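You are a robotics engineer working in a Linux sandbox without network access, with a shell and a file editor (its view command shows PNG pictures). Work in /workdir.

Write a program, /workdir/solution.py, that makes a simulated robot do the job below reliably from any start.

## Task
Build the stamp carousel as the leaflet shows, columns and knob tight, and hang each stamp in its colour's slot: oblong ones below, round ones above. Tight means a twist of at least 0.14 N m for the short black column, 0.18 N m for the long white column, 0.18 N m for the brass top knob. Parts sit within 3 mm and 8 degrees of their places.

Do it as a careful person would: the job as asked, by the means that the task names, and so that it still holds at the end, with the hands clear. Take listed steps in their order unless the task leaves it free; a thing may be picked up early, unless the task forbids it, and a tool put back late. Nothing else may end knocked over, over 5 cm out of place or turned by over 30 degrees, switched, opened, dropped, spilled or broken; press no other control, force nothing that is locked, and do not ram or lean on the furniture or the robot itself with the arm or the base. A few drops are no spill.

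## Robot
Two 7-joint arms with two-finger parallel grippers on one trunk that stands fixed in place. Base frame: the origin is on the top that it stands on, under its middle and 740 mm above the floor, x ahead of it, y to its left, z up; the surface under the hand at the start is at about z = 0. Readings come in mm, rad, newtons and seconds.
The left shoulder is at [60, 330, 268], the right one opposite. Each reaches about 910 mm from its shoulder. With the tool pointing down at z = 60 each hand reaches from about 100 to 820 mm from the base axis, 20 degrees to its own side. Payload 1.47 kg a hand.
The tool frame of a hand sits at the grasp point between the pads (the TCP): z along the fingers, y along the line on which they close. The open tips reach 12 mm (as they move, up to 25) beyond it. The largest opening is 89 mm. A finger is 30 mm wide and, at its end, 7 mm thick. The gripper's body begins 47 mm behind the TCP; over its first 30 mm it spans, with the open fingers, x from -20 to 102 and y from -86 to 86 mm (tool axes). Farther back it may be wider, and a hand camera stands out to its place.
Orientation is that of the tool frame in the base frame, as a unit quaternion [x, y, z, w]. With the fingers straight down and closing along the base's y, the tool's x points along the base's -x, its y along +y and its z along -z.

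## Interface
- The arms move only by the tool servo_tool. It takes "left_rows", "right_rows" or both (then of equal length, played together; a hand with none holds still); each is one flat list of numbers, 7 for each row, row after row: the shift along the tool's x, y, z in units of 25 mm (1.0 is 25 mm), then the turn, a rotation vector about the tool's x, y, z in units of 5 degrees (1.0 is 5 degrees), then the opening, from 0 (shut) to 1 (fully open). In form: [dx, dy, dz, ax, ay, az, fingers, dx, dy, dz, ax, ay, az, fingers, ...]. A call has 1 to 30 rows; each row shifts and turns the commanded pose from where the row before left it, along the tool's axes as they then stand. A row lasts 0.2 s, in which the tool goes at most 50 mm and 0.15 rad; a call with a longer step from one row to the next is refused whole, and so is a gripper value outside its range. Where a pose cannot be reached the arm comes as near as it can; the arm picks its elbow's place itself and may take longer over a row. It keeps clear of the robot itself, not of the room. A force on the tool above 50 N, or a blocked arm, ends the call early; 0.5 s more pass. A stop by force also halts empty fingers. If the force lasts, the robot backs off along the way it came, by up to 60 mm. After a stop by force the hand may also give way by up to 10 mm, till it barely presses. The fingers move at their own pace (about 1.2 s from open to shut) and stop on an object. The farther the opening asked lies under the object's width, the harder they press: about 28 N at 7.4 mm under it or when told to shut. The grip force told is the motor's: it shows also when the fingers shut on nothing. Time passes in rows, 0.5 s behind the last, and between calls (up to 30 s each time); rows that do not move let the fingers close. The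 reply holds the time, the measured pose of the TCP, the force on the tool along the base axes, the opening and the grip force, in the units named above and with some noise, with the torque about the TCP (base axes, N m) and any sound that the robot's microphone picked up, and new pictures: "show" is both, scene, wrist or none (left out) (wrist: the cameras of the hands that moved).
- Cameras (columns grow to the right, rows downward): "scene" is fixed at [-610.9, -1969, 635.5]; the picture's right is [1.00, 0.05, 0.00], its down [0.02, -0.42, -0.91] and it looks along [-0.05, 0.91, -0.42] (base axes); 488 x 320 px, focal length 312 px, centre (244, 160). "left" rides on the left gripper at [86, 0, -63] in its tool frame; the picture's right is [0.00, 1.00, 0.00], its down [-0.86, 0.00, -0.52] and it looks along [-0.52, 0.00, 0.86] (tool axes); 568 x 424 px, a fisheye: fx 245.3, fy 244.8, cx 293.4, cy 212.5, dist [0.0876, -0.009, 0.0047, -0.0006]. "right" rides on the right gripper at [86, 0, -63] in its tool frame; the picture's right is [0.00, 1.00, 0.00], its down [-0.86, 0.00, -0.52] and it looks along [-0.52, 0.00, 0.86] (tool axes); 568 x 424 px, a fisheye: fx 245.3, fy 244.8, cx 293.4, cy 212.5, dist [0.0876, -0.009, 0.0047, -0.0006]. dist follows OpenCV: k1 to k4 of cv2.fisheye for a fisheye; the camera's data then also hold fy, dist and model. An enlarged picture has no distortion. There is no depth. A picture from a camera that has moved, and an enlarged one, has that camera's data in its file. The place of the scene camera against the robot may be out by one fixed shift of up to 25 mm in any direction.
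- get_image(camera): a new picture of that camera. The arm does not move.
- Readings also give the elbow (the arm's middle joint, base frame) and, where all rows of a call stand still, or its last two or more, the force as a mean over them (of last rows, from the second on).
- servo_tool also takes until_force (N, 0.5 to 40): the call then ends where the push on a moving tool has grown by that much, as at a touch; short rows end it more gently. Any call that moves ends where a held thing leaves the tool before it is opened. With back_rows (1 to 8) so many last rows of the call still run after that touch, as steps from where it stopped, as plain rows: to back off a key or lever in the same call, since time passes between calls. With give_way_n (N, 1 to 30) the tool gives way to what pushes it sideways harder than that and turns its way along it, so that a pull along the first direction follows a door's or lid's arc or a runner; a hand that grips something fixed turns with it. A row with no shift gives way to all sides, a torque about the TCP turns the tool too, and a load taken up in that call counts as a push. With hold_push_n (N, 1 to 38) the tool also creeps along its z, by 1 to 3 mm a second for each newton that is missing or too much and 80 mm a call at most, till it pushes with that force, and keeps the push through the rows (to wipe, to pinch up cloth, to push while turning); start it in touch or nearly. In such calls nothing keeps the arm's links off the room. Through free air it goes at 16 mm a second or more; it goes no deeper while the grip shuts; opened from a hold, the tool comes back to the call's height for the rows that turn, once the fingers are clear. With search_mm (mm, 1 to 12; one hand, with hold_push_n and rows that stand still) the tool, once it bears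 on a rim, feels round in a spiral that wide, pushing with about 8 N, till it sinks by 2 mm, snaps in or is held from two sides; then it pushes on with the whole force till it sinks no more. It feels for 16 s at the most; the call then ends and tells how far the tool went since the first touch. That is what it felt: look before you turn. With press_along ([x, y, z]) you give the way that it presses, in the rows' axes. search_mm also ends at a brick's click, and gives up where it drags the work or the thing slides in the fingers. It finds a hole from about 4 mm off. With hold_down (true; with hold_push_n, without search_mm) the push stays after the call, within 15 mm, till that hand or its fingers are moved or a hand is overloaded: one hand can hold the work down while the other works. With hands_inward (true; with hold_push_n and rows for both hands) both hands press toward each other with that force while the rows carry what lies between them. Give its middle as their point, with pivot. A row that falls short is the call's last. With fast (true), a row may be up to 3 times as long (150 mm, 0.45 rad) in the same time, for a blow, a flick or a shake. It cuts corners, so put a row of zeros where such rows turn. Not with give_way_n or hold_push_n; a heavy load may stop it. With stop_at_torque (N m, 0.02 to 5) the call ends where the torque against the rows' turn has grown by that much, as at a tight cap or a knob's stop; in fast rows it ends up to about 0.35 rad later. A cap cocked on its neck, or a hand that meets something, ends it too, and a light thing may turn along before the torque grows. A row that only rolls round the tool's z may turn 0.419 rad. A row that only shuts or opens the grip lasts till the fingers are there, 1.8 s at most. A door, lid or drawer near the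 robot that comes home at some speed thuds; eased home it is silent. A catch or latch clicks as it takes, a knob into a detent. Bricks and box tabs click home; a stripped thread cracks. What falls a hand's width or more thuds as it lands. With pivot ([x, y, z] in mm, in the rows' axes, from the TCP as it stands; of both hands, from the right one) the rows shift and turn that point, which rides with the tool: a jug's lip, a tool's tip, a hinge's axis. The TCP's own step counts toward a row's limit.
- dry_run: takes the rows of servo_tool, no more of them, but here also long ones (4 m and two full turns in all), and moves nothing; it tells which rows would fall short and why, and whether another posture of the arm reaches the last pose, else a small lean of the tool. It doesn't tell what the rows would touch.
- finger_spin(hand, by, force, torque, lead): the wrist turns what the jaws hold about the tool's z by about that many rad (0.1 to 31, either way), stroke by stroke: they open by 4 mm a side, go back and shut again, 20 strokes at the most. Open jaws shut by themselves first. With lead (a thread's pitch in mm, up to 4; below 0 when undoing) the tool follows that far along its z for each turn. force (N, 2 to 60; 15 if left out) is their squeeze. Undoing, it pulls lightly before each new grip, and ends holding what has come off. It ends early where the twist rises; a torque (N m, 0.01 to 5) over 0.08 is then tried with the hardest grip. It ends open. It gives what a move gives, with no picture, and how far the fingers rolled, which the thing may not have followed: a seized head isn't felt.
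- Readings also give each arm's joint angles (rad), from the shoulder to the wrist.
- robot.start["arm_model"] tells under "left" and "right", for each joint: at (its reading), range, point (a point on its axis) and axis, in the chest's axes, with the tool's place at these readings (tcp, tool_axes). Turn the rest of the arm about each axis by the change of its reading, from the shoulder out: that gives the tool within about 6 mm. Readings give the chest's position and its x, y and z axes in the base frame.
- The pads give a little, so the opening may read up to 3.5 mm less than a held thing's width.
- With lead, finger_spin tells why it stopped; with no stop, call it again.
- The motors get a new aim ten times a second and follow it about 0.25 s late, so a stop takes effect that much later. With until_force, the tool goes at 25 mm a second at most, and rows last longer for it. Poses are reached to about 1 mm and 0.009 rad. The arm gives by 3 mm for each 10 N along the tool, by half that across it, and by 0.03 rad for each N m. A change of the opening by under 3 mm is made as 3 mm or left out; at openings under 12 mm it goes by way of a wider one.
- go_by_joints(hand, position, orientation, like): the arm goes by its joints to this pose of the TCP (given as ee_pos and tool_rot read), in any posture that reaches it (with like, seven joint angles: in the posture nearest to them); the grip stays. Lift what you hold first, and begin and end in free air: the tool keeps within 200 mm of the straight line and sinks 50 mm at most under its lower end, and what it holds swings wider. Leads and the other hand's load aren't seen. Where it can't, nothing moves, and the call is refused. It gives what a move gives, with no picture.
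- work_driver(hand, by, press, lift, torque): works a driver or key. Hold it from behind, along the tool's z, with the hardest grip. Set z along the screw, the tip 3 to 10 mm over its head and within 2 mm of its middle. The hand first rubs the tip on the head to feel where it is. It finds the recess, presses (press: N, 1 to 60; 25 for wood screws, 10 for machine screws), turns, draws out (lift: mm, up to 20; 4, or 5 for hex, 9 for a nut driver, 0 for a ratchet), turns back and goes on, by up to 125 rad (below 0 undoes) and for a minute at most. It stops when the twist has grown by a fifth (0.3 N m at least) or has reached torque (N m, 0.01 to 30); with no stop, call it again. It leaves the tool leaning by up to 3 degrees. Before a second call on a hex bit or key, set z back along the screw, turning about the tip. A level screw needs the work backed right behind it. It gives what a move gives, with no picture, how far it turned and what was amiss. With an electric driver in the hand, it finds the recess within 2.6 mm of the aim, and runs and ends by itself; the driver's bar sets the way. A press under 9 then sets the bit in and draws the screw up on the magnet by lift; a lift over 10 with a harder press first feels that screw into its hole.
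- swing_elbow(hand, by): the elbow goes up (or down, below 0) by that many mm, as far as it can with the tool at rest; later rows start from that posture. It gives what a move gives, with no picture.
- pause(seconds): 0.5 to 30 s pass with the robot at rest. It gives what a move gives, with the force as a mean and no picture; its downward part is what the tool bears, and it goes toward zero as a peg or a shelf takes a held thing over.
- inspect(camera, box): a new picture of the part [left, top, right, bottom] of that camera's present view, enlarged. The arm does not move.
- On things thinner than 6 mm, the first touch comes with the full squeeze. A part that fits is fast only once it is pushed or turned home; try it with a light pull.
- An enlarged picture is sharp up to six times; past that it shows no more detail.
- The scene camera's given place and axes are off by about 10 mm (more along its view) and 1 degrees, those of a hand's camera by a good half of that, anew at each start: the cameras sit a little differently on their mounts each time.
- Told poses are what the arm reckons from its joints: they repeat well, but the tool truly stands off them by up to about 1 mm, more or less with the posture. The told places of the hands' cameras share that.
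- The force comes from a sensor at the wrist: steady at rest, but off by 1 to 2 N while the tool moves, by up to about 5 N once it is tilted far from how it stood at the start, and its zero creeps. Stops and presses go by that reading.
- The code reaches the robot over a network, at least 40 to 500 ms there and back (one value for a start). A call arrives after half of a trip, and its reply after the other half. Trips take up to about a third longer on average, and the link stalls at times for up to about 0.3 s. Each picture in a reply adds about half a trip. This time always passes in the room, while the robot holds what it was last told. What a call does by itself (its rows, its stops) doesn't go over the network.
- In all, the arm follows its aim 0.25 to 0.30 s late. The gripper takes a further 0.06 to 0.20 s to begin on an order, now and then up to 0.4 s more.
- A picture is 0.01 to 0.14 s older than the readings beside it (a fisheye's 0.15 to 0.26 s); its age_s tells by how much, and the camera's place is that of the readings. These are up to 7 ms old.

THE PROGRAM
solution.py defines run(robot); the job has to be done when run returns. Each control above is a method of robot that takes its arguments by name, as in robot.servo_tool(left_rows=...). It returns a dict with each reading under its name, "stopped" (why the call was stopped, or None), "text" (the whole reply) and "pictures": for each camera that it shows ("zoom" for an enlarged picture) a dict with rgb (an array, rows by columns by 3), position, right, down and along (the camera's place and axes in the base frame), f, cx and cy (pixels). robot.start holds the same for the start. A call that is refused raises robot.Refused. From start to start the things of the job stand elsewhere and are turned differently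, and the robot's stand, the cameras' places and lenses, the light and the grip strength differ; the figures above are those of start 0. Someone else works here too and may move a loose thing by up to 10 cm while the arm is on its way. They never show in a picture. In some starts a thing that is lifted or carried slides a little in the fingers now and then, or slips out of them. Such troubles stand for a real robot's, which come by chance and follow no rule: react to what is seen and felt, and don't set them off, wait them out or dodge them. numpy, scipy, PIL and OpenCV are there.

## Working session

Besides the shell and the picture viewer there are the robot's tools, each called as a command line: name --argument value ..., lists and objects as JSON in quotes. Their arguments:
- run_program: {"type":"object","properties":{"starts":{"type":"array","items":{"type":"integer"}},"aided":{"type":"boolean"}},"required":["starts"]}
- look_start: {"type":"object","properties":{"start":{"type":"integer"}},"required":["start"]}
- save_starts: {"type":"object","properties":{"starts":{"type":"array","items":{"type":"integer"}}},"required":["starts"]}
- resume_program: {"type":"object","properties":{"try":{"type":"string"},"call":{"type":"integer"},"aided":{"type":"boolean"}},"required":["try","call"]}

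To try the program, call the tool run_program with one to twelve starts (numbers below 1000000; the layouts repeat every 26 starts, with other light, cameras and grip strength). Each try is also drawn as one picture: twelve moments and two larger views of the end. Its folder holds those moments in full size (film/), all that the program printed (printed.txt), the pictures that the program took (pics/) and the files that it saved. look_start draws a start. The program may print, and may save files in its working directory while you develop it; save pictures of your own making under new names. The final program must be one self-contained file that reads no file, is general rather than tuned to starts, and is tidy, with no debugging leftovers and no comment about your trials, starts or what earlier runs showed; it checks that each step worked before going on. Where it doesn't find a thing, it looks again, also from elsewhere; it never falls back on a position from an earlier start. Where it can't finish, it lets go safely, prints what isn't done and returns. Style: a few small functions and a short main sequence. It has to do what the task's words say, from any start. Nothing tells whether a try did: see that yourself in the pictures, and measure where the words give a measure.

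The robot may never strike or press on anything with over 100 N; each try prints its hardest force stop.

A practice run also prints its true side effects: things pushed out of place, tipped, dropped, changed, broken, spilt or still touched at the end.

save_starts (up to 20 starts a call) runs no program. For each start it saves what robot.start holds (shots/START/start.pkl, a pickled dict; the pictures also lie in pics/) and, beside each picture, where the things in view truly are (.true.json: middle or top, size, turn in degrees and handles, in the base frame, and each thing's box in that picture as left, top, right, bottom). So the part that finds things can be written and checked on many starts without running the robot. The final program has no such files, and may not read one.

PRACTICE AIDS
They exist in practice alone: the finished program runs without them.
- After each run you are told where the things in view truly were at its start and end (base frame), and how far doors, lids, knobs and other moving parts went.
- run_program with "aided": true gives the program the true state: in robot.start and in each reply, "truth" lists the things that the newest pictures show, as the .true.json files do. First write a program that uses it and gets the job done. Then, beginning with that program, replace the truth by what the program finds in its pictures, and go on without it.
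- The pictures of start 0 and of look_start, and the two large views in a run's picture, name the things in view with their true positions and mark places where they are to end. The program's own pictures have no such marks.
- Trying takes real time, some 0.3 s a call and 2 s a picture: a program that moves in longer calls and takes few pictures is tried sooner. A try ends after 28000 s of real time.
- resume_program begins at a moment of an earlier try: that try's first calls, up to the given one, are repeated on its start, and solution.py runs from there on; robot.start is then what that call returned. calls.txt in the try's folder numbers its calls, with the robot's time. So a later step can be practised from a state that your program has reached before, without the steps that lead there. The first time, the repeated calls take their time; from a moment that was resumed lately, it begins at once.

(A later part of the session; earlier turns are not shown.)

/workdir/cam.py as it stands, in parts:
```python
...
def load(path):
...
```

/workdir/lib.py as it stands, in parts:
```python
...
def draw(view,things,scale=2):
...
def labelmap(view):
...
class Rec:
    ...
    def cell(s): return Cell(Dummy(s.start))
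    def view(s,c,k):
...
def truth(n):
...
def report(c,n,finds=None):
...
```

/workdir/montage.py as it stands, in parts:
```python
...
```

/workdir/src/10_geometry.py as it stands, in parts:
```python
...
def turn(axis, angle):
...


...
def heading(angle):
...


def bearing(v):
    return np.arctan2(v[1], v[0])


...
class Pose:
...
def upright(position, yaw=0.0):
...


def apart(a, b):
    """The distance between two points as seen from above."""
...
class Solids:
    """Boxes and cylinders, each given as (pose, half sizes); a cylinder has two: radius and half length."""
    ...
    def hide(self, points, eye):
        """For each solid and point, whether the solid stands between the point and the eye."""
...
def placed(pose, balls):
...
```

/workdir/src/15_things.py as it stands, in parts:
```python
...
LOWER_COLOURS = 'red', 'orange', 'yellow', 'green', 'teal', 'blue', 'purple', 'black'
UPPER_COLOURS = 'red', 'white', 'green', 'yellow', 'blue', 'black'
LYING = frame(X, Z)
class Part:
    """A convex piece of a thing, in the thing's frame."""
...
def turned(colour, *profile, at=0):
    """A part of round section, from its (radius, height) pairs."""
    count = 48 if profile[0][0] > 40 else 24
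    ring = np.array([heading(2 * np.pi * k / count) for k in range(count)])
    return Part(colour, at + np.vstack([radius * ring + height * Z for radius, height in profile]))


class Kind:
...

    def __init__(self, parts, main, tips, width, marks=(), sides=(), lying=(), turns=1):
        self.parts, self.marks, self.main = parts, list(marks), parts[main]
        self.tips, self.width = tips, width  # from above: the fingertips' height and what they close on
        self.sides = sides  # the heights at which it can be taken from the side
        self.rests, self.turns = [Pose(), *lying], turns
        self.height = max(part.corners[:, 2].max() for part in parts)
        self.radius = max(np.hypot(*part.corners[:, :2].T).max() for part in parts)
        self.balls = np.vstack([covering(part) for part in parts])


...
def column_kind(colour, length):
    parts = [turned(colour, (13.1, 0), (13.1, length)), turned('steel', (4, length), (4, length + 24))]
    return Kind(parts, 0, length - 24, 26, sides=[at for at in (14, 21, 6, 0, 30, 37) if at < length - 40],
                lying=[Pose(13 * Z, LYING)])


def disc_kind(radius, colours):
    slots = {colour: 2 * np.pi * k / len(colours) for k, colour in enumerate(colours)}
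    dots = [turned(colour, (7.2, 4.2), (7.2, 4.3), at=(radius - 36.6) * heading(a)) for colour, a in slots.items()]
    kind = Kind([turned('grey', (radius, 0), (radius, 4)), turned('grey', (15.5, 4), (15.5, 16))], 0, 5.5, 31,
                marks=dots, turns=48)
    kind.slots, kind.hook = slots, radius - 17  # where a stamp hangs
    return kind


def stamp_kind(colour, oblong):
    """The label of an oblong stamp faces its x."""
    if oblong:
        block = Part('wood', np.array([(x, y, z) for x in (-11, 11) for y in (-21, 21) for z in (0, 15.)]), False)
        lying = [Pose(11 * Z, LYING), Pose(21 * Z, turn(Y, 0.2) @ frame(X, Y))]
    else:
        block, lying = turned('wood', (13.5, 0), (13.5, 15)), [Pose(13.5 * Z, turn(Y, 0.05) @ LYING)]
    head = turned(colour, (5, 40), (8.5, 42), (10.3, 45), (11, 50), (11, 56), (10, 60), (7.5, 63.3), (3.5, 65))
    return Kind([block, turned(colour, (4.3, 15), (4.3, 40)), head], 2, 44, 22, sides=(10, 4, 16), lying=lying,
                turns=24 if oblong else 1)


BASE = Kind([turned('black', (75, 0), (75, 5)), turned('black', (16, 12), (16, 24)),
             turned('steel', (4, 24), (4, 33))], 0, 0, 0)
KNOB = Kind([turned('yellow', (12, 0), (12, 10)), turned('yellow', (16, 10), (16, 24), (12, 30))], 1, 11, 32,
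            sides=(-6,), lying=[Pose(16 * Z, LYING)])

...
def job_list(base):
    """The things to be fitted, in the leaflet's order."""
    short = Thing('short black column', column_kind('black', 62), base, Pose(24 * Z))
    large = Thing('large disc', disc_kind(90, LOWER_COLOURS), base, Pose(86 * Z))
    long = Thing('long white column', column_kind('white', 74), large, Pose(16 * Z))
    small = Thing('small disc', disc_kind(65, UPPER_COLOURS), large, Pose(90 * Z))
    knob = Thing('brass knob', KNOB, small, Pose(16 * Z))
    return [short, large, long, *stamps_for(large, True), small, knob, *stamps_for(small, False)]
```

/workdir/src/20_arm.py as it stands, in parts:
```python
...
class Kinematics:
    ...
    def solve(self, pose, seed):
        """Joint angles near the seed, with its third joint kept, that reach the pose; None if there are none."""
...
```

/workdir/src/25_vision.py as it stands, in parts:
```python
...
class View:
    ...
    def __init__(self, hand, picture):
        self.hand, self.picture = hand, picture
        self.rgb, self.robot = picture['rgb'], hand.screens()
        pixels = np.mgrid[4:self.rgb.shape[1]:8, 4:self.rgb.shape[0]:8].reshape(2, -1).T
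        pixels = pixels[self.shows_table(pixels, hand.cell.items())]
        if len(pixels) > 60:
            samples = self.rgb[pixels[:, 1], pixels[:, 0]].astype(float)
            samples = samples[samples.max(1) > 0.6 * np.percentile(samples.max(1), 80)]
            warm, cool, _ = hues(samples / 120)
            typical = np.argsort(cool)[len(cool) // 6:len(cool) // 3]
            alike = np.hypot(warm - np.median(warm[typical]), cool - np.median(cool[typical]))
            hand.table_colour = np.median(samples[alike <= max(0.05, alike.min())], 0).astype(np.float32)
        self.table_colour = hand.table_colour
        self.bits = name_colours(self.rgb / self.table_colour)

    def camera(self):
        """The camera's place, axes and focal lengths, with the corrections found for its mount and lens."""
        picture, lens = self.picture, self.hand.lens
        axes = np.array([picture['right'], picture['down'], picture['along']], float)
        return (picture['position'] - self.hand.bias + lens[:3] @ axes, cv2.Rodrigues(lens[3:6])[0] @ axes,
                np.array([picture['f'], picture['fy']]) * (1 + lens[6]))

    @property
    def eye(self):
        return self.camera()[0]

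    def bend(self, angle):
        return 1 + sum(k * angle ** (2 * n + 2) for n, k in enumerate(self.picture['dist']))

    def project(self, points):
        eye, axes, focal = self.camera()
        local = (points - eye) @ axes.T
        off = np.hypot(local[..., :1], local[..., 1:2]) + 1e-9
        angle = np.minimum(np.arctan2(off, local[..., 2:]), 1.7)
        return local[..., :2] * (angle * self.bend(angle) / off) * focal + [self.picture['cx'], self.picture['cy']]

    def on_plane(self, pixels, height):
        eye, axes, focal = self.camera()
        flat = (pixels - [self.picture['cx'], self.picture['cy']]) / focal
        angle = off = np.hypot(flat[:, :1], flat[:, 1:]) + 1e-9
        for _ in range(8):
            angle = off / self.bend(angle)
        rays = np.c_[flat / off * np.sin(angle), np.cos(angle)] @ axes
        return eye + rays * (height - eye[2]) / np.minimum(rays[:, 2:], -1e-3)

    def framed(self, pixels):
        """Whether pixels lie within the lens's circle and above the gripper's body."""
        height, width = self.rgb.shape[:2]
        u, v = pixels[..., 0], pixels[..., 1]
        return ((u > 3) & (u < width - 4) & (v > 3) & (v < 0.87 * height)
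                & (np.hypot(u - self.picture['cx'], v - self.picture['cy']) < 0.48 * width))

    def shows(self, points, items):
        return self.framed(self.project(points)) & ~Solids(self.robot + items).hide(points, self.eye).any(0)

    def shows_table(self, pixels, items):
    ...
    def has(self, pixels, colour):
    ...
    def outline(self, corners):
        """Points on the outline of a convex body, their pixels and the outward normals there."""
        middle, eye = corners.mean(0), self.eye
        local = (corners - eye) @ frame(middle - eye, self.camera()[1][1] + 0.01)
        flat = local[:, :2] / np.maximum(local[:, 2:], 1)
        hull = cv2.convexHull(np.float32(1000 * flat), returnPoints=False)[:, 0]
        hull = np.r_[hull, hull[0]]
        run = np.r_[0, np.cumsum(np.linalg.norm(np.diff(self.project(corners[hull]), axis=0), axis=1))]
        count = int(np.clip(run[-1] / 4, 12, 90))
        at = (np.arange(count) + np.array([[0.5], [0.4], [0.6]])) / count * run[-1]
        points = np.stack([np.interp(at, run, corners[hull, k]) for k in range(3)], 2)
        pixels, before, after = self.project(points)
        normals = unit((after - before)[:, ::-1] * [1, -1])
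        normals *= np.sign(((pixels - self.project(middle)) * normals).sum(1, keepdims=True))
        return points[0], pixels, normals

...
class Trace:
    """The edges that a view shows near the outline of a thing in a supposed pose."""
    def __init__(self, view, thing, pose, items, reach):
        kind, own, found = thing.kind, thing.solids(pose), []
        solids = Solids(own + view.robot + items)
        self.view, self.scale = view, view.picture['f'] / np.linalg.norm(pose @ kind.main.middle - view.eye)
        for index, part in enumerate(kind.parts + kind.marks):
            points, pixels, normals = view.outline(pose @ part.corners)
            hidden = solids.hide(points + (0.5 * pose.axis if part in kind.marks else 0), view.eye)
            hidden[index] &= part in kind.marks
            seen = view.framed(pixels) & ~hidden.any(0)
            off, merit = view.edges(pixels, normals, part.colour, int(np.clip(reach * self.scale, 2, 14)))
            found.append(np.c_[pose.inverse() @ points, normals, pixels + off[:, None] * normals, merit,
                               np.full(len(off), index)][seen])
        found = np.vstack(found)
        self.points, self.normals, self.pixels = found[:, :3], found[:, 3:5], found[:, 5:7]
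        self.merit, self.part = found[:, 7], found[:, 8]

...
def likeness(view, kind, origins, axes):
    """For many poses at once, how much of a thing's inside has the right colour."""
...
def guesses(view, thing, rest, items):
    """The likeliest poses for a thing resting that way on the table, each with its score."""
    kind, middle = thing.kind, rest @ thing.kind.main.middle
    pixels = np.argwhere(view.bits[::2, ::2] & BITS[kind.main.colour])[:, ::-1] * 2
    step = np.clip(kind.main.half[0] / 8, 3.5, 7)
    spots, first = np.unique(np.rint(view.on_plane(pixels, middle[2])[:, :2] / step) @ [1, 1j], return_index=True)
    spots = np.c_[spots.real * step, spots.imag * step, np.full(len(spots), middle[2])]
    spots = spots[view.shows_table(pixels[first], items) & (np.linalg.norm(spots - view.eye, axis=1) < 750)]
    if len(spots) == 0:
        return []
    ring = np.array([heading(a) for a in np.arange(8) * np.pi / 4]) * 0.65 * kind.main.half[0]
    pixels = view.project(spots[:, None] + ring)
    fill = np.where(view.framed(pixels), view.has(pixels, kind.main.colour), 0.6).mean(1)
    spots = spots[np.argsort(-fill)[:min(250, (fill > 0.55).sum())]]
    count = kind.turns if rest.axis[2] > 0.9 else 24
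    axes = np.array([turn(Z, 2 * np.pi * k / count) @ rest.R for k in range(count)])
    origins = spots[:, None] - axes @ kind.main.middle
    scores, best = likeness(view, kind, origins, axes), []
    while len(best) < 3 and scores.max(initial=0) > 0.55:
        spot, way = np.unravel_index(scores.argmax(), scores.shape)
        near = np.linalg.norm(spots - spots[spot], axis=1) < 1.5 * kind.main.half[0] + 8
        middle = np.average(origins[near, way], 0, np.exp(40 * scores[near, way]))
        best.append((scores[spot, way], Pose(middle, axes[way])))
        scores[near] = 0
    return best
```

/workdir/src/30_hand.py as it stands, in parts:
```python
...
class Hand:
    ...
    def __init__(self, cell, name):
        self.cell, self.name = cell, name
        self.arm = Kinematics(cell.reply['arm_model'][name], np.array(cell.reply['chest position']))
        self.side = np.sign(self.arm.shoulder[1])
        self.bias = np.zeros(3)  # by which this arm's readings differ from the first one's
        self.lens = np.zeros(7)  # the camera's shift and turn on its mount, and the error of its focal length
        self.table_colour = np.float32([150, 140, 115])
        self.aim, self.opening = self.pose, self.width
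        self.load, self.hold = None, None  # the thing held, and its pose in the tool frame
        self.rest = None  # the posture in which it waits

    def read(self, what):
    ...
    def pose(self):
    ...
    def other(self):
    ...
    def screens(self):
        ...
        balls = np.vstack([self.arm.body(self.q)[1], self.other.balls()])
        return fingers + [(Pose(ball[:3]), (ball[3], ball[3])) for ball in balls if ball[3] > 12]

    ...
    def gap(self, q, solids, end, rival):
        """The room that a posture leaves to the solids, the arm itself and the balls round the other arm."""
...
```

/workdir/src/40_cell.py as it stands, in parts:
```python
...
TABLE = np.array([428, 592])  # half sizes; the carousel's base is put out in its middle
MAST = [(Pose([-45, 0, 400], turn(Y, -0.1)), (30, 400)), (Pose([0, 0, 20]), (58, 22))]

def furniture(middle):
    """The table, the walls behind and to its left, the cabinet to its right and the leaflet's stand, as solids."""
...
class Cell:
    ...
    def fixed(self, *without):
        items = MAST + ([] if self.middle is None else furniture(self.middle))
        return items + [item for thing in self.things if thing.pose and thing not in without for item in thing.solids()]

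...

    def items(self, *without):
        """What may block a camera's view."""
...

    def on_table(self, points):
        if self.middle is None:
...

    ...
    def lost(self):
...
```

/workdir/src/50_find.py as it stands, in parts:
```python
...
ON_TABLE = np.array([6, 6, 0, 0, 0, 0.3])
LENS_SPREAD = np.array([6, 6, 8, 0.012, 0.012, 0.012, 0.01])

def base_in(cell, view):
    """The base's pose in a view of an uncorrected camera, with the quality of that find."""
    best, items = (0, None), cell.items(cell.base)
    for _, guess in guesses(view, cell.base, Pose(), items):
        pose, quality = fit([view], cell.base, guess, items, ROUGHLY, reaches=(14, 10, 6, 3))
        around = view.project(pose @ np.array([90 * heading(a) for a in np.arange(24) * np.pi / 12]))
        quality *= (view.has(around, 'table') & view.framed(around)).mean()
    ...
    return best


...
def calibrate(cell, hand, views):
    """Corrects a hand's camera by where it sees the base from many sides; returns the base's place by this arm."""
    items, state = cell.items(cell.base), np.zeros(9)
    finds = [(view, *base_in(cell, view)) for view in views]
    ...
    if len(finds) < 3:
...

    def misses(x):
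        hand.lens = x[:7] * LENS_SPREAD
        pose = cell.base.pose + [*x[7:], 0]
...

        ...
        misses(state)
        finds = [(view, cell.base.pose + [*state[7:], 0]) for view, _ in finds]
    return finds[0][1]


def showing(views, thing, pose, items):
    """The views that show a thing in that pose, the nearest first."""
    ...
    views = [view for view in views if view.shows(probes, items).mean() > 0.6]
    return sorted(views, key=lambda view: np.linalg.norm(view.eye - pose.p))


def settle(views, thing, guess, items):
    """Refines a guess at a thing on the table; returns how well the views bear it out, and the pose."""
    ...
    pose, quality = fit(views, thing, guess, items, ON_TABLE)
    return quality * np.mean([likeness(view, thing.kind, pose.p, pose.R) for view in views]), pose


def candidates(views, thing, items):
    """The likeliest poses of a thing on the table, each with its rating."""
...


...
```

```bash
cd /workdir && cat > t8.py <<'EOF'
from lib import *
import sys
np.set_printoptions(precision=2)
for run,n,mid in(('019_start1',1,(320.9,112.7)),('019_start13',13,(322,-88))):
    r=Rec(run); c=r.cell(); c.middle=np.array([*mid,0]); c.base.pose=Pose(c.middle)
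    vs=[r.view(c,k) for k in range(len(r.shots))]
    T=truth(n)
    for t in c.things:
        if t.name in T: tr=T[t.name]; t.pose=upright([*tr['centre'][:2],0],np.radians(tr['yaw']-(90 if 'stamp' in t.name else 0)))
    known=[t for t in c.things if t.pose]
    for h in c.hands:
        mine=[v for v in vs if v.hand is h]; c.base.pose=calibrate(c,h,mine); l0=h.lens.copy()
        print(h.name,'base only',c.base.pose.p,l0[:3],np.degrees(l0[3:6]),round(l0[6]*100,2))
        pairs=[(v,t) for t in known for v in showing(mine,t,t.pose,c.items(t)) if np.linalg.norm(v.eye-t.pose.p)<520]
        k0=[np.array(v.picture['dist']) for v in mine]; b0=c.base.pose
        for free in (7,8):
            x=np.r_[l0/LENS_SPREAD,0,0,0,0,0]
            def apply(x):
                h.lens=x[:7]*LENS_SPREAD
                for v,k in zip(mine,k0): v.picture['dist']=k+[x[7]*.01*(free>7),0,0,0]
                return lambda t: b0+[x[8],x[9],0] if t is c.base else t.pose+[x[10],x[11],0]
            for reach in (7,5,3,2):
                P=apply(x); tr=[(Trace(v,t,P(t),c.items(t),reach),t) for v,t in pairs]
                def res(x):
                    P=apply(x); return np.concatenate([a.merit*a.misses(P(t)) for a,t in tr]+[.3*x[:8]])
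                s=least_squares(res,x,loss='cauchy',f_scale=.25*reach,diff_step=1e-4); x=s.x
            P=apply(x)
            print('   all',free,P(c.base).p,h.lens[:3],np.degrees(h.lens[3:6]),round(h.lens[6]*100,2),'k',x[7].round(2),'off',x[10:],'cost %.0f'%s.cost,len(s.fun))
            # mean signed miss by part
            o={}
            for a,t in tr:
                m=a.misses(P(t))/a.scale
                for k in set(a.part.tolist()):
                    g=(a.part==k)&(a.merit>.5)
                    o.setdefault((t.name.split(' ',1)[-1] if 'stamp' in t.name else t.name,min(int(k),2 if 'disc' in t.name else 9)),[]).extend(m[g])
            if free==7: print('      ',{k:round(float(np.median(v)),2) for k,v in o.items() if v})
        for v,k in zip(mine,k0): v.picture['dist']=k
EOF
python3 t8.py
```

```text
left base only [319.11 110.75   0.  ] [-4.2  -4.34 -0.49] [ 0.35 -0.43  0.62] -0.01
   all 7 [319.06 110.64   0.  ] [-4.21 -2.34 -4.45] [ 0.38 -0.41  0.56] 0.09 k 0.0 off [ 1.13 -1.22] cost 359 3745
       {('base', 0): -0.7, ('base', 1): 0.36, ('base', 2): 0.92, ('large disc', 0): -0.91, ('large disc', 1): -0.16, ('large disc', 2): 0.13, ('oblong stamp', 0): 0.85, ('oblong stamp', 1): 0.29, ('oblong stamp', 2): 0.25, ('small disc', 0): -0.27, ('small disc', 1): -0.47, ('small disc', 2): 0.09, ('round stamp', 0): 0.18, ('round stamp', 1): 0.11, ('round stamp', 2): 0.11}
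   all 8 [319.06 110.65   0.  ] [-4.21 -2.38 -4.35] [ 0.39 -0.41  0.56] 0.15 k -0.21 off [ 1.12 -1.22] cost 358 3743
right base only [317.28 111.38   0.  ] [-2.53  1.24 14.1 ] [-0.08 -0.32 -0.33] -0.32
   all 7 [317.29 111.56   0.  ] [-2.23  4.17 10.26] [-0.26 -0.25 -0.31] -0.08 k -0.0 off [-0.79 -0.36] cost 291 2897
       {('base', 0): -0.53, ('base', 1): -0.02, ('base', 2): 0.78, ('large disc', 0): 0.64, ('large disc', 1): -0.58, ('large disc', 2): 0.47, ('oblong stamp', 0): 0.84, ('oblong stamp', 1): 0.42, ('oblong stamp', 2): 0.33, ('round stamp', 0): 0.17, ('round stamp', 1): 0.34, ('round stamp', 2): 0.1}
   all 8 [317.27 111.54   0.  ] [-2.25  3.91 10.47] [-0.22 -0.26 -0.3 ] 0.2 k -0.79 off [-0.81 -0.37] cost 290 2894
left base only [318.02 -88.05   0.  ] [ 0.12 -1.59 -6.44] [ 0.01 -0.18 -0.16] 0.15
   all 7 [318.09 -88.24   0.  ] [ 0.4   0.6  -9.04] [-0.01 -0.17 -0.06] -0.19 k 0.0 off [ 0.27 -0.23] cost 329 3227
       {('base', 0): -0.5, ('base', 1): 0.01, ('base', 2): 0.44, ('large disc', 0): -1.26, ('large disc', 1): 0.13, ('large disc', 2): 0.12, ('oblong stamp', 0): 0.8, ('oblong stamp', 1): 0.14, ('oblong stamp', 2): 0.2, ('small disc', 0): -0.86, ('small disc', 1): -0.35, ('small disc', 2): 0.0, ('round stamp', 0): 0.22, ('round stamp', 1): 0.18, ('round stamp', 2): 0.15}
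   all 8 [318.1  -88.24   0.  ] [ 0.52  0.76 -9.47] [-0.04 -0.15 -0.05] 0.19 k -0.5 off [ 0.23 -0.28] cost 331 3222
right base only [318.37 -88.85   0.  ] [ 2.55 -6.97 -2.92] [ 0.71  0.64 -0.62] -0.38
   all 7 [318.29 -88.71   0.  ] [ 3.32 -4.33 -7.31] [ 0.62  0.79 -0.59] -0.05 k -0.0 off [ 0.43 -1.08] cost 324 3778
       {('base', 0): -0.71, ('base', 1): 0.12, ('base', 2): 0.81, ('large disc', 0): 0.09, ('large disc', 1): -0.93, ('large disc', 2): 0.23, ('oblong stamp', 0): 0.82, ('oblong stamp', 1): 0.2, ('oblong stamp', 2): 0.17, ('round stamp', 0): 0.2, ('round stamp', 1): 0.18, ('round stamp', 2): 0.15}
   all 8 [318.36 -88.61   0.  ] [ 3.22 -4.45 -7.17] [ 0.64  0.77 -0.6 ] 0.17 k -0.48 off [ 0.45 -1.11] cost 317 3782
```

```bash
cd /workdir && cat > t9.py <<'EOF'
from lib import *
from scipy.sparse import lil_matrix
np.set_printoptions(precision=2)
S=dict(bR=75,bz0=0,bz1=5,hR=16,hz=24,sz=33,LR=90,SR=65,dz=4,dhR=15.5,dhz=16,Ld=53.4,Sd=28.4,dr=7.2,ox=11,oy=21,oz0=0,oz1=15,rR=13.5,rz0=0,rz1=15,nR=4.3,HR=1,Hz=0)
keys=list(S); s0=np.array([S[k] for k in keys],float)
def kinds(s):
    s=dict(zip(keys,s)); out={}
    out['base']=[turned('black',(s['bR'],s['bz0']),(s['bR'],s['bz1'])),turned('black',(s['hR'],12),(s['hR'],s['hz'])),turned('steel',(4,24),(4,s['sz']))],[]
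    for nm,R,d,cols in(('large disc','LR','Ld',LOWER_COLOURS),('small disc','SR','Sd',UPPER_COLOURS)):
        out[nm]=[turned('grey',(s[R],0),(s[R],s['dz'])),turned('grey',(s['dhR'],4),(s['dhR'],s['dhz']))],[turned(c,(s['dr'],s['dz']+.2),(s['dr'],s['dz']+.3),at=s[d]*heading(2*np.pi*k/len(cols))) for k,c in enumerate(cols)]
    prof=[(5, 40), (8.5, 42), (10.3, 45), (11, 50), (11, 56), (10, 60), (7.5, 63.3), (3.5, 65)]
    head=turned('x',*[(r*s['HR'],z+s['Hz']) for r,z in prof]); neck=turned('x',(s['nR'],15),(s['nR'],40))
    out['oblong']=[Part('wood',np.array([(x,y,z) for x in(-s['ox'],s['ox']) for y in(-s['oy'],s['oy']) for z in(s['oz0'],s['oz1'])]),False),neck,head],[]
    out['round']=[turned('wood',(s['rR'],s['rz0']),(s['rR'],s['rz1'])),neck,head],[]
    return {k:a+b for k,(a,b) in out.items()}
def key(t): return t.name.split()[1] if 'stamp' in t.name else t.name
sets=[]
for run,n,mid in(('019_start1',1,(320.9,112.7)),('019_start13',13,(322,-88))):
    r=Rec(run); c=r.cell(); c.middle=np.array([*mid,0]); c.base.pose=Pose(c.middle)
    vs=[r.view(c,k) for k in range(len(r.shots))]; T=truth(n)
    for t in c.things:
        if t.name in T: tr=T[t.name]; t.pose=upright([*tr['centre'][:2],0],np.radians(tr['yaw']-(90 if 'stamp' in t.name else 0)))
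    for h in c.hands:
        mine=[v for v in vs if v.hand is h]; b=calibrate(c,h,mine); h.lens+=[0,2.3,-4,0,0,0,0]; h.lens[6]=0
        pairs=[(v,t) for t in c.things if t.pose for v in showing(mine,t,t.pose,c.items(t)) if np.linalg.norm(v.eye-t.pose.p)<480]
        sets.append([c,h,b,pairs,np.r_[h.lens[:6]/LENS_SPREAD[:6],0,0,0,0]])
s=s0.copy()
for reach in (6,4,3,2,2):
    K=kinds(s); rows=[]; 
    for i,(c,h,b,pairs,x) in enumerate(sets):
        for t in c.things:
            if key(t) in K:
                for part,new in zip(t.kind.parts+t.kind.marks,K[key(t)]): part.corners=new.corners
    J=[];R=[];W=[];
    dK=[kinds(s+.01*e) for e in np.eye(len(s))]
    for i,(c,h,b,pairs,x) in enumerate(sets):
        def apply(x):
            h.lens=np.r_[x[:6]*LENS_SPREAD[:6],0]
            return lambda t: b+[x[6],x[7],0] if t is c.base else t.pose+[x[8],x[9],0]
        for v,t in pairs:
            P=apply(x); a=Trace(v,t,P(t),c.items(t),reach); m=a.misses(P(t)); j=np.zeros((len(m),40+len(s)))
            if not len(m): continue
            for k in range(10): j[:,10*i+k]=(a.misses(apply(x+1e-3*np.eye(10)[k])(t))-m)/1e-3
            P=apply(x); pts=a.points.copy()
            for k in range(len(s)):
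                d=np.zeros_like(pts)
                for pi,(old,new) in enumerate(zip(K[key(t)],dK[k][key(t)])):
                    g=a.part==pi
                    if g.any() and np.abs(new.corners-old.corners).max()>0:
                        w=1/(cdist(pts[g],old.corners)+1e-3)**2; d[g]=(w/w.sum(1,keepdims=True))@(new.corners-old.corners)
                if d.any(): a.points=pts+d; j[:,40+k]=(a.misses(P(t))-m)/.01
            a.points=pts; J.append(j);R.append(m);W.append(a.merit)
    J=np.vstack(J);R=np.concatenate(R);W=np.concatenate(W); d=np.zeros(J.shape[1])
    for _ in range(8):
        w=W/(1+((R+J@d)/(.25*reach))**2); H=(J.T*w)@J+np.eye(J.shape[1])*.3; d=-np.linalg.solve(H,(J.T*w)@R)
    for i,st in enumerate(sets): st[4]=st[4]+d[10*i:10*i+10]
    s=s+d[40:]; print(reach,'med',np.median(np.abs(R+J@d)[W>.5]).round(3))
print({k:round(float(v),2) for k,v in zip(keys,s)})
for c,h,b,pairs,x in sets: print(h.name,x[:3]*LENS_SPREAD[:3],np.degrees(x[3:6]*.012),b.p[:2]+x[6:8],x[8:])
EOF
python3 t9.py
```

```text
6 med 0.293
4 med 0.289
3 med 0.267
2 med 0.269
2 med 0.261
{'bR': 74.9, 'bz0': 1.46, 'bz1': 9.16, 'hR': 16.17, 'hz': 20.38, 'sz': 29.85, 'LR': 91.76, 'SR': 66.54, 'dz': 1.99, 'dhR': 16.3, 'dhz': 13.32, 'Ld': 54.56, 'Sd': 29.52, 'dr': 7.19, 'ox': 9.57, 'oy': 20.62, 'oz0': 0.14, 'oz1': 14.9, 'rR': 13.38, 'rz0': 0.08, 'rz1': 14.58, 'nR': 4.18, 'HR': 0.98, 'Hz': -0.65}
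left [-3.97 -2.02 -3.75] [ 0.28 -0.37  0.57] [319.12 110.75] [ 1.23 -1.02]
right [-2.3   4.18 10.31] [-0.29 -0.25 -0.33] [317.32 111.43] [-0.82 -0.38]
left [ 0.02  0.79 -9.4 ] [-0.07 -0.23 -0.09] [318.08 -88.06] [ 0.22 -0.14]
right [ 2.95 -4.35 -7.28] [ 0.6   0.73 -0.65] [318.39 -88.82] [ 0.26 -1.06]
```

```bash
cd /workdir && python3 - <<'EOF'
s=open('src/15_things.py').read()
s=s.replace("(7.2, 4.2), (7.2, 4.3), at=(radius - 36.6)","(7.2, 3.1), (7.2, 3.2), at=(radius - 37)")
s=s.replace("(radius, 0), (radius, 4)), turned('grey', (15.5, 4), (15.5, 16))]","(radius, 0), (radius, 3)), turned('grey', (15.8, 3), (15.8, 15))]")
s=s.replace("radius - 17 ","radius - 18.5 ").replace("disc_kind(90,","disc_kind(91.5,").replace("disc_kind(65,","disc_kind(66.5,")
s=s.replace("for x in (-11, 11) for y","for x in (-9.8, 9.8) for y").replace("lying = [Pose(11 * Z, LYING)","lying = [Pose(10 * Z, LYING)")
s=s.replace("(75, 0), (75, 5))","(75, 0), (75, 9))")
open('src/15_things.py','w').write(s)
s=open('src/25_vision.py').read()
s=s.replace("np.array([picture['f'], picture['fy']]) * (1 + lens[6]))","np.array([picture['f'], picture['fy']]))").replace("lens[3:6]","lens[3:]").replace("for its mount and lens","for its mount")
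s=s.replace("lens","mount").replace("the mount's circle","the lens's circle")
open('src/25_vision.py','w').write(s)
s=open('src/30_hand.py').read()
s=s.replace("self.lens = np.zeros(7)  # the camera's shift and turn on its mount, and the error of its focal length","self.mount = np.zeros(6)  # by how much the camera sits shifted and turned")
open('src/30_hand.py','w').write(s)
s=open('src/50_find.py').read()
s=s.replace("LENS_SPREAD = np.array([6, 6, 8, 0.012, 0.012, 0.012, 0.01])","MOUNT_SPREAD = np.array([6, 6, 8, 0.012, 0.012, 0.012])").replace("LENS_SPREAD","MOUNT_SPREAD").replace("hand.lens","hand.mount").replace("x[:7]","x[:6]").replace("x[7:]","x[6:]").replace("state[7:]","state[6:]").replace("np.zeros(9)","np.zeros(8)")
open('src/50_find.py','w').write(s)
EOF
cat >> lib.py <<'EOF'
def crop(view,things,centre,half=60,scale=5,labels=False):
    u,v=np.rint(view.project(np.array(centre,float))).astype(int); k=int(half)
    im=draw(view,things,scale); pad=k*scale
    im=cv2.copyMakeBorder(im,pad,pad,pad,pad,0); u=int(np.clip(u,0,567)); v=int(np.clip(v,0,423))
    out=im[v*scale:(v+2*k)*scale,u*scale:(u+2*k)*scale]
    if labels:
        lm=cv2.copyMakeBorder(cv2.resize(labelmap(view),None,fx=scale,fy=scale,interpolation=0),pad,pad,pad,pad,0)
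        out=np.hstack([out,lm[v*scale:(v+2*k)*scale,u*scale:(u+2*k)*scale]])
    return out
def prepare(run,mid=None):
    r=Rec(run); c=r.cell()
    if mid is None:
        for k in range(5):
            q,p=base_in(c,r.view(c,k))
            if q>.4: break
        mid=p.p[:2]
    c.middle=np.array([*mid,0.]); c.base.pose=Pose(c.middle)
    vs=[r.view(c,k) for k in range(len(r.shots))]
    ps=[calibrate(c,h,[v for v in vs if v.hand is h]) for h in c.hands]
    c.base.pose=ps[0]; c.hands[1].bias=ps[1].p-ps[0].p
    return r,c,vs
def thing(c,name): return next(t for t in c.things if name in t.name)
EOF
cat > t7.py <<'EOF'
from lib import *
np.set_printoptions(precision=2)
r,c,vs=prepare('019_start1')
for h in c.hands: print(h.mount[:3],np.degrees(h.mount[3:]),h.bias,c.base.pose.p)
w=thing(c,'white col'); b=thing(c,'black col'); k=thing(c,'knob')
ims=[]
for t,p in((w,upright([451,157,0],np.pi/2)@w.kind.rests[1]),(b,upright([405,309,0],0)@b.kind.rests[1]),(k,upright([573,379,0])),(c.base,c.base.pose)):
    rt,p=settle(vs,t,p,c.items(t)); rt,p=settle(vs,t,p,c.items(t)); print(t.name,rt,p.p,p.axis)
    for v in showing(vs,t,p,c.items(t))[:3]: ims.append(crop(v,[(t,p)],p@t.kind.parts[t is c.base].middle,45,4,labels=t is w))
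cv2.imwrite('v/a.png',np.vstack([np.hstack(ims[:2]),np.hstack(ims[3:7]),np.hstack(ims[7:11])]))
EOF
python3 t7.py
```

```text
[-4.32 -2.22 -4.04] [ 0.33 -0.46  0.6 ] [0. 0. 0.] [319.09 110.7    0.  ]
[-2.59  3.99 10.02] [-0.24 -0.32 -0.4 ] [-1.77  0.74  0.  ] [319.09 110.7    0.  ]
long white column 0.8000603416008923 [453.77 162.64  13.  ] [-0.04  1.    0.  ]
short black column 0.7835899381178661 [405.75 308.48  13.  ] [ 1.   -0.01  0.  ]
brass knob 0.737416578963423 [574.31 378.72   0.  ] [0. 0. 1.]
base 0.835689720080815 [319.18 110.75   0.  ] [0. 0. 1.]
```

View /workdir/v/a.png

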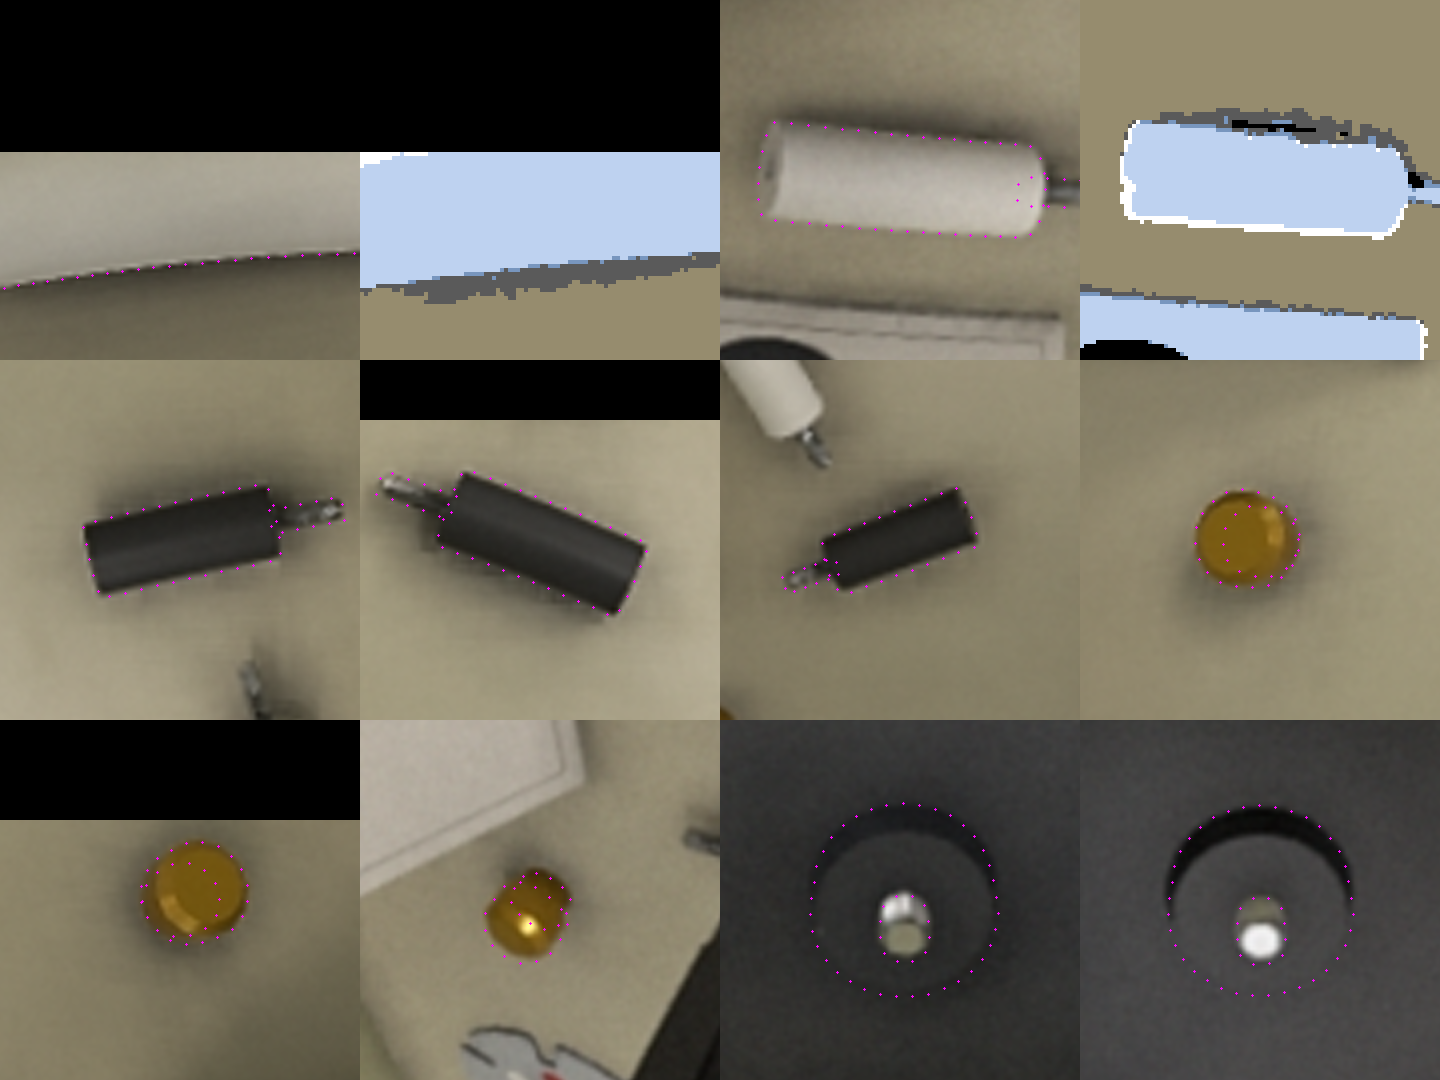

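```bash
cd /workdir && python3 - <<'EOF'
s=open('src/25_vision.py').read()
s=s.replace("self.rgb, self.robot = picture['rgb'], hand.screens()","self.rgb, self.robot = picture['rgb'], Solids(hand.screens())")
s=s.replace("hand.cell.items())]","hand.cell.screens())]")
s=s.replace('''    def shows(self, points, items):
        return self.framed(self.project(points)) & ~Solids(self.robot + items).hide(points, self.eye).any(0)
''','''    def shows(self, points, screens):
        seen = self.framed(self.project(points))
        for solids in (self.robot, screens):
            if seen.any():
                seen[seen] = ~solids.hide(points[seen], self.eye).any(0)
        return seen
''')
s=s.replace('''        kind, own, found = thing.kind, thing.solids(pose), []
        solids = Solids(own + view.robot + items)
''','''        kind, own, found = thing.kind, Solids(thing.solids(pose)), []
''')
s=s.replace('''            hidden = solids.hide(points + (0.5 * pose.axis if part in kind.marks else 0), view.eye)
            hidden[index] &= part in kind.marks
            seen = view.framed(pixels) & ~hidden.any(0)
''','''            seen = view.shows(points, items) & ~own.hide(points, view.eye)[np.arange(len(kind.parts)) != index].any(0)
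''')
s=s.replace('''    ring = np.array([heading(a) for a in np.arange(8) * np.pi / 4]) * 0.65 * kind.main.half[0]
    pixels = view.project(spots[:, None] + ring)
    fill = np.where(view.framed(pixels), view.has(pixels, kind.main.colour), 0.6).mean(1)
    spots = spots[np.argsort(-fill)[:min(250, (fill > 0.55).sum())]]
''','''    rings = np.multiply.outer([0.65 * kind.main.half[0], kind.main.half[0] + 12], circle(8))
    pixels = view.project(spots[:, None, None] + rings)
    inside, outside = np.where(view.framed(pixels), view.has(pixels, kind.main.colour), 0.6).mean(2).T
    order = np.argsort(outside - 2 * inside)
    spots = spots[order[((inside > 0.55) & (outside < 0.7))[order]][:150]]
''')
s=s.replace("hand.cell.screens())]","hand.cell.SCREENS())]").replace("items","screens").replace("SCREENS","screens")
s=s.replace('''    def camera(self):
        """The camera's place, axes and focal lengths, with the corrections found for its mount."""
        picture, mount = self.picture, self.hand.mount
        axes = np.array([picture['right'], picture['down'], picture['along']], float)
        return (picture['position'] - self.hand.bias + mount[:3] @ axes, cv2.Rodrigues(mount[3:])[0] @ axes,
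                np.array([picture['f'], picture['fy']]))

    @property
    def eye(self):
        return self.camera()[0]

    def bend(self, angle):
        return 1 + sum(k * angle ** (2 * n + 2) for n, k in enumerate(self.picture['dist']))
''','''    @property
    def eye(self):
        return self.picture['position'] - self.hand.bias + self.hand.mount[:3] @ self.told_axes

    @property
    def axes(self):
        return cv2.Rodrigues(self.hand.mount[3:])[0] @ self.told_axes

    def bend(self, angle):
        (a, b, c, d), square = self.picture['dist'], angle ** 2
        return 1 + square * (a + square * (b + square * (c + square * d)))
''')
s=s.replace('''        eye, axes, focal = self.camera()
        local = (points - eye) @ axes.T
''','''        local = (points - self.eye) @ self.axes.T
''').replace("/ off) * focal + [self.picture['cx'], self.picture['cy']]","/ off) * self.focal + self.centre")
s=s.replace('''        eye, axes, focal = self.camera()
        flat = (pixels - [self.picture['cx'], self.picture['cy']]) / focal
''','''        flat = (pixels - self.centre) / self.focal
''').replace("np.cos(angle)] @ axes\n        return eye + rays * (height - eye[2])","np.cos(angle)] @ self.axes\n        return self.eye + rays * (height - self.eye[2])")
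s=s.replace("np.hypot(u - self.picture['cx'], v - self.picture['cy'])","np.hypot(u - self.centre[0], v - self.centre[1])").replace("self.camera()[1][1]","self.axes[1]")
s=s.replace('''        self.hand, self.picture = hand, picture
''','''        self.hand, self.picture = hand, picture
        self.told_axes = np.array([picture['right'], picture['down'], picture['along']], float)
        self.focal, self.centre = np.array([[picture['f'], picture['fy']], [picture['cx'], picture['cy']]])
''')
s=s.replace("axes = np.array([turn(Z, 2 * np.pi * k / count) @ rest.R for k in range(count)])","axes = np.array([turn(Z, bearing(way)) @ rest.R for way in circle(count)])")
open('src/25_vision.py','w').write(s)

s=open('src/10_geometry.py').read()
s=s.replace('''def bearing(v):''','''def circle(count):
    return np.array([heading(2 * np.pi * k / count) for k in range(count)])


def bearing(v):''')
open('src/10_geometry.py','w').write(s)
s=open('src/15_things.py').read()
s=s.replace('''    count = 48 if profile[0][0] > 40 else 24
    ring = np.array([heading(2 * np.pi * k / count) for k in range(count)])
''','''    ring = circle(48 if profile[0][0] > 40 else 24)
''')
open('src/15_things.py','w').write(s)
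s=open('src/40_cell.py').read()
old=s[s.index("    def items("):s.index("    def on_table")]
s=s.replace(old,'''    def screens(self, *without):
        """What may block a camera's view."""
        return Solids(self.fixed(*without) + [item for hand in self.hands if hand.load not in (None, *without)
                                              for item in hand.load.solids(hand.pose @ hand.hold)])

''')
s=s.replace('''MAST = [(Pose([-45, 0, 400], turn(Y, -0.1)), (30, 400)), (Pose([0, 0, 20]), (58, 22))]''','''MAST = [(Pose([-45, 0, 400], turn(Y, -0.1)), (30, 400)), (Pose([0, 0, 30]), (52, 32))]''')
s=s.replace('''        items = MAST + ([] if self.middle is None else furniture(self.middle))
''','''        items = MAST + [(Pose(hand.arm.shoulder * [1, 1, 0]), (65, 12)) for hand in self.hands]
        items += [] if self.middle is None else furniture(self.middle)
''')
open('src/40_cell.py','w').write(s)
s=open('src/30_hand.py').read()
s=s.replace("for ball in balls if ball[3] > 12]","for ball in balls if 12 < ball[3] > ball[2] - tool.p[2] - 60]")
open('src/30_hand.py','w').write(s)
s=open('src/50_find.py').read()
s=s.replace("cell.items(","cell.screens(").replace("items","screens")
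s=s.replace("np.array([90 * heading(a) for a in np.arange(24) * np.pi / 12])","(90 * circle(24))")
old=s[s.index("def candidates("):]
new='''def candidates(views, thing, rests, screens):
    """The likeliest poses of a thing on the table, each with its rating."""
    seeds = sorted([(np.linalg.norm(view.eye - pose.p) / 2000 - score, pose) for rest in rests for view in views
                    for score, pose in guesses(view, thing, rest, screens)], key=lambda seed: seed[0])
    distinct = []
    for _, pose in seeds:
        if not any(apart(other.p, pose.p) < 12 and other.axis @ pose.axis > 0.9 for other in distinct):
            distinct.append(pose)
    scores = [colour_score(showing(views, thing, pose, screens), thing, pose) for pose in distinct[:40]]
    return [settle(views, thing, distinct[k], screens) for k in np.argsort(scores)[::-1][:5] if scores[k] > 0.55]


def search(cell, views):
    """Looks for the lost things in the views, giving each place to the thing that suits it best."""
    every = []
    for thorough in (False, True):
        screens = cell.screens()
        finds = [(rating, thing, pose) for thing in cell.lost() for rating, pose
                 in candidates(views, thing, thing.kind.rests[:None if thorough else 1], screens)]
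        every += finds
        for rating, thing, pose in sorted(finds, key=lambda find: -find[0]):
            free = cell.solids().gap(placed(pose, thing.kind.balls)).min() > -6
            if free and not thing.pose and rating > (0.35 if thorough else 0.6):
                thing.pose = pose
    return every


'''
s=s.replace(old,new)
s=s.replace('''key=lambda view: np.linalg.norm(view.eye - pose.p))
''','''key=lambda view: np.linalg.norm(view.eye - pose.p))[:4]


def colour_score(views, thing, pose):
    return np.mean([likeness(view, thing.kind, pose.p, pose.R) for view in views] or 0)
''').replace("showing(views, thing, guess, screens)[:4]","showing(views, thing, guess, screens)").replace("quality * np.mean([likeness(view, thing.kind, pose.p, pose.R) for view in views])","quality * colour_score(views, thing, pose)")
open('src/50_find.py','w').write(s)
s=open('src/15_things.py').read()
s=s.replace("marks=(), sides=(), lying=(), turns=1):","marks=(), sides=(), rests=(Pose(),), turns=1):").replace("self.rests, self.turns = [Pose(), *lying], turns","self.rests, self.turns = rests, turns  # how it may lie on the table, the usual way first")
s=s.replace("lying=[Pose(13 * Z, LYING)])","rests=[Pose(13 * Z, LYING), Pose()])").replace("lying=lying,","rests=[Pose(), *lying],").replace("lying=[Pose(16 * Z, LYING)]","rests=[Pose(), Pose(16 * Z, LYING)]")
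open('src/15_things.py','w').write(s)
EOF
cat > t7.py <<'EOF'
from lib import *
import sys
for run in sys.argv[1:]:
    r,c,vs=prepare(run); n=int(run.split('start')[1])
    t0=time.time(); f=search(c,vs); print('%.1fs'%(time.time()-t0)); print(report(c,n,f))
EOF
python3 t7.py 019_start1 019_start13
```

```text
Traceback (most recent call last):
  File "/workdir/t7.py", line 4, in <module>
    r,c,vs=prepare(run); n=int(run.split('start')[1])
           ~~~~~~~^^^^^
  File "/workdir/lib.py", line 81, in prepare
    q,p=base_in(c,r.view(c,k))
                  ~~~~~~^^^^^
  File "/workdir/lib.py", line 48, in view
    v=View(c.hands[cam=='right'],dict(p,rgb=cv2.imread(f)[:,:,::-1].copy())); v.k=k; return v
  File "<string>", line 398, in __init__
  File "<string>", line 366, in name_colours
AttributeError: 'dict' object has no attribute 'screens'
```

```bash
cd /workdir && sed -i 's/HUES.screens()/HUES.items()/; s/light > -0.35)).screens():/light > -0.35)).items():/' src/25_vision.py && grep -n "\.screens()" src/25_vision.py; python3 t7.py 019_start1 019_start13
```

```text
41:        self.rgb, self.robot = picture['rgb'], Solids(hand.screens())
43:        pixels = pixels[self.shows_table(pixels, hand.cell.screens())]
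10.3s
short black column   [406. 308.  13.] ax[ 1. -0.  0.] | 0.78* 0.72L 0.30L 0.25L 0.25L
large disc           [296. 472.   0.] ax[0. 0. 1.] err[ 1.1 -0.9] dyaw 0.3 | 0.72* 0.42 0.09 0.08 0.07
long white column    [454. 163.  13.] ax[-0.  1.  0.] | 0.86* 0.80L 0.26L 0.20L 0.18L
red oblong stamp     [124. -37.   0.] ax[0. 0. 1.] err[ 1.  -1.2] dyaw 179 lab 0.0 | 0.87* 0.32 0.16
orange oblong stamp  [444.  74.   0.] ax[0. 0. 1.] err[ 1.9 -0.8] dyaw 0 lab 0.0 | 0.82*
yellow oblong stamp  [261. -86.   0.] ax[0. 0. 1.] err[ 0.9 -1.5] dyaw 1 lab 0.0 | 0.70* 0.32 0.29
green oblong stamp   [ 492. -317.    0.] ax[0. 0. 1.] err[ 1.3 -1.8] dyaw -180 lab 0.0 | 0.76* 0.36
teal oblong stamp    [372. -66.   0.] ax[0. 0. 1.] err[ 1.7 -1. ] dyaw -179 lab 0.0 | 0.66*
blue oblong stamp    [448. -46.   0.] ax[0. 0. 1.] err[ 0.7 -1.6] dyaw -179 lab 0.0 | 0.85* 0.30
purple oblong stamp  [ 143. -254.    0.] ax[0. 0. 1.] err[ 0.  -1.4] dyaw -1 lab 0.0 | 0.84*
black oblong stamp   [ 281. -208.    0.] ax[0. 0. 1.] err[ 0.7 -2. ] dyaw -179 lab 0.0 | 0.66* 0.27 0.13
small disc           [613. 574.   0.] ax[0. 0. 1.] err[ 0.4 -0.9] dyaw -0.0 | 0.63* 0.19 0.14 0.10 0.09
brass knob           [574. 379.   0.] ax[0. 0. 1.] | 0.69*
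red round stamp      [311. -12.   0.] ax[0. 0. 1.] err[ 0.9 -0.9] | 0.82* 0.55
white round stamp    [464.  10.   0.] ax[0. 0. 1.] err[ 0.3 -1.3] | 0.68* 0.15 0.09 0.07 0.06
green round stamp    [ 150. -194.    0.] ax[0. 0. 1.] err[ 1.1 -1.5] | 0.83* 0.55
yellow round stamp   [ 342. -341.   -0.] ax[0. 0. 1.] err[ 0.9 -1.6] | 0.82* 0.44
blue round stamp     [210. 230.   0.] ax[0. 0. 1.] err[ 1.6 -1.6] | 0.79* 0.53
black round stamp    [ 260. -361.    0.] ax[0. 0. 1.] err[ 0.5 -1. ] | 0.75* 0.48 0.12
15.3s
short black column   [ 172. -164.   13.] ax[-0.5 -0.9  0. ] | 0.59L 0.58* 0.58L 0.58L 0.44L 0.42L 0.37L 0.35L 0.26L 0.24L
large disc           [231. 209.   0.] ax[0. 0. 1.] err[ 0.9 -0.5] dyaw -0.0 | 0.69* 0.13 0.09 0.03 0.03
long white column    [370.  92.  13.] ax[ 0.3 -1.   0. ] | 0.73* 0.71L 0.25L 0.22L 0.22L
red oblong stamp     [ 167. -450.    0.] ax[0. 0. 1.] err[ 0.  -0.3] dyaw -1 lab 0.0 | 0.71* 0.40
orange oblong stamp  [453.   2.   0.] ax[0. 0. 1.] err[-0.2 -0.5] dyaw 0 lab 0.0 | 0.81*
yellow oblong stamp  [ 421. -240.    0.] ax[0. 0. 1.] err[0.2 0.3] dyaw 0 lab 0.0 | 0.74* 0.35
green oblong stamp   [ 232. -611.    0.] ax[0. 0. 1.] err[ 0.4 -0.8] dyaw 1 lab 0.0 | 0.62* 0.19
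teal oblong stamp    [ 272. -399.   -0.] ax[0. 0. 1.] err[ 0.1 -1. ] dyaw -0 lab 0.0 | 0.77*
blue oblong stamp    [ 454. -386.    0.] ax[0. 0. 1.] err[0.3 0.1] dyaw -178 lab 0.0 | 0.79* 0.29
purple oblong stamp  [ 224. -205.    0.] ax[0. 0. 1.] err[-0.3 -0.2] dyaw 1 lab 0.0 | 0.78*
black oblong stamp   [ 557. -440.    0.] ax[0. 0. 1.] err[ 0.1 -0.5] dyaw -0 lab 0.0 | 0.79* 0.33 0.15
small disc           [586. 270.   0.] ax[0. 0. 1.] err[0.5 0.4] dyaw 0.4 | 0.66* 0.24 0.15 0.11 0.04
brass knob           [198. -38.   0.] ax[0. 0. 1.] | 0.79*
red round stamp      [ 487. -187.    0.] ax[0. 0. 1.] err[-0.5 -0. ] | 0.85* 0.52
white round stamp    LOST | 0.44 0.35L 0.10 0.10 0.10 0.09L 0.07 0.07 0.06 0.03L
green round stamp    [ 100. -487.    0.] ax[0. 0. 1.] err[ 0.2 -0.4] | 0.82* 0.39
yellow round stamp   [ 454. -298.    0.] ax[0. 0. 1.] err[-0.1 -0.4] | 0.80* 0.46
blue round stamp     [ 246. -481.    0.] ax[0. 0. 1.] err[-0.3 -0.9] | 0.79* 0.46
black round stamp    [ 248. -279.    0.] ax[0. 0. 1.] err[ 0.2 -0.4] | 0.78* 0.53 0.14 0.14
```

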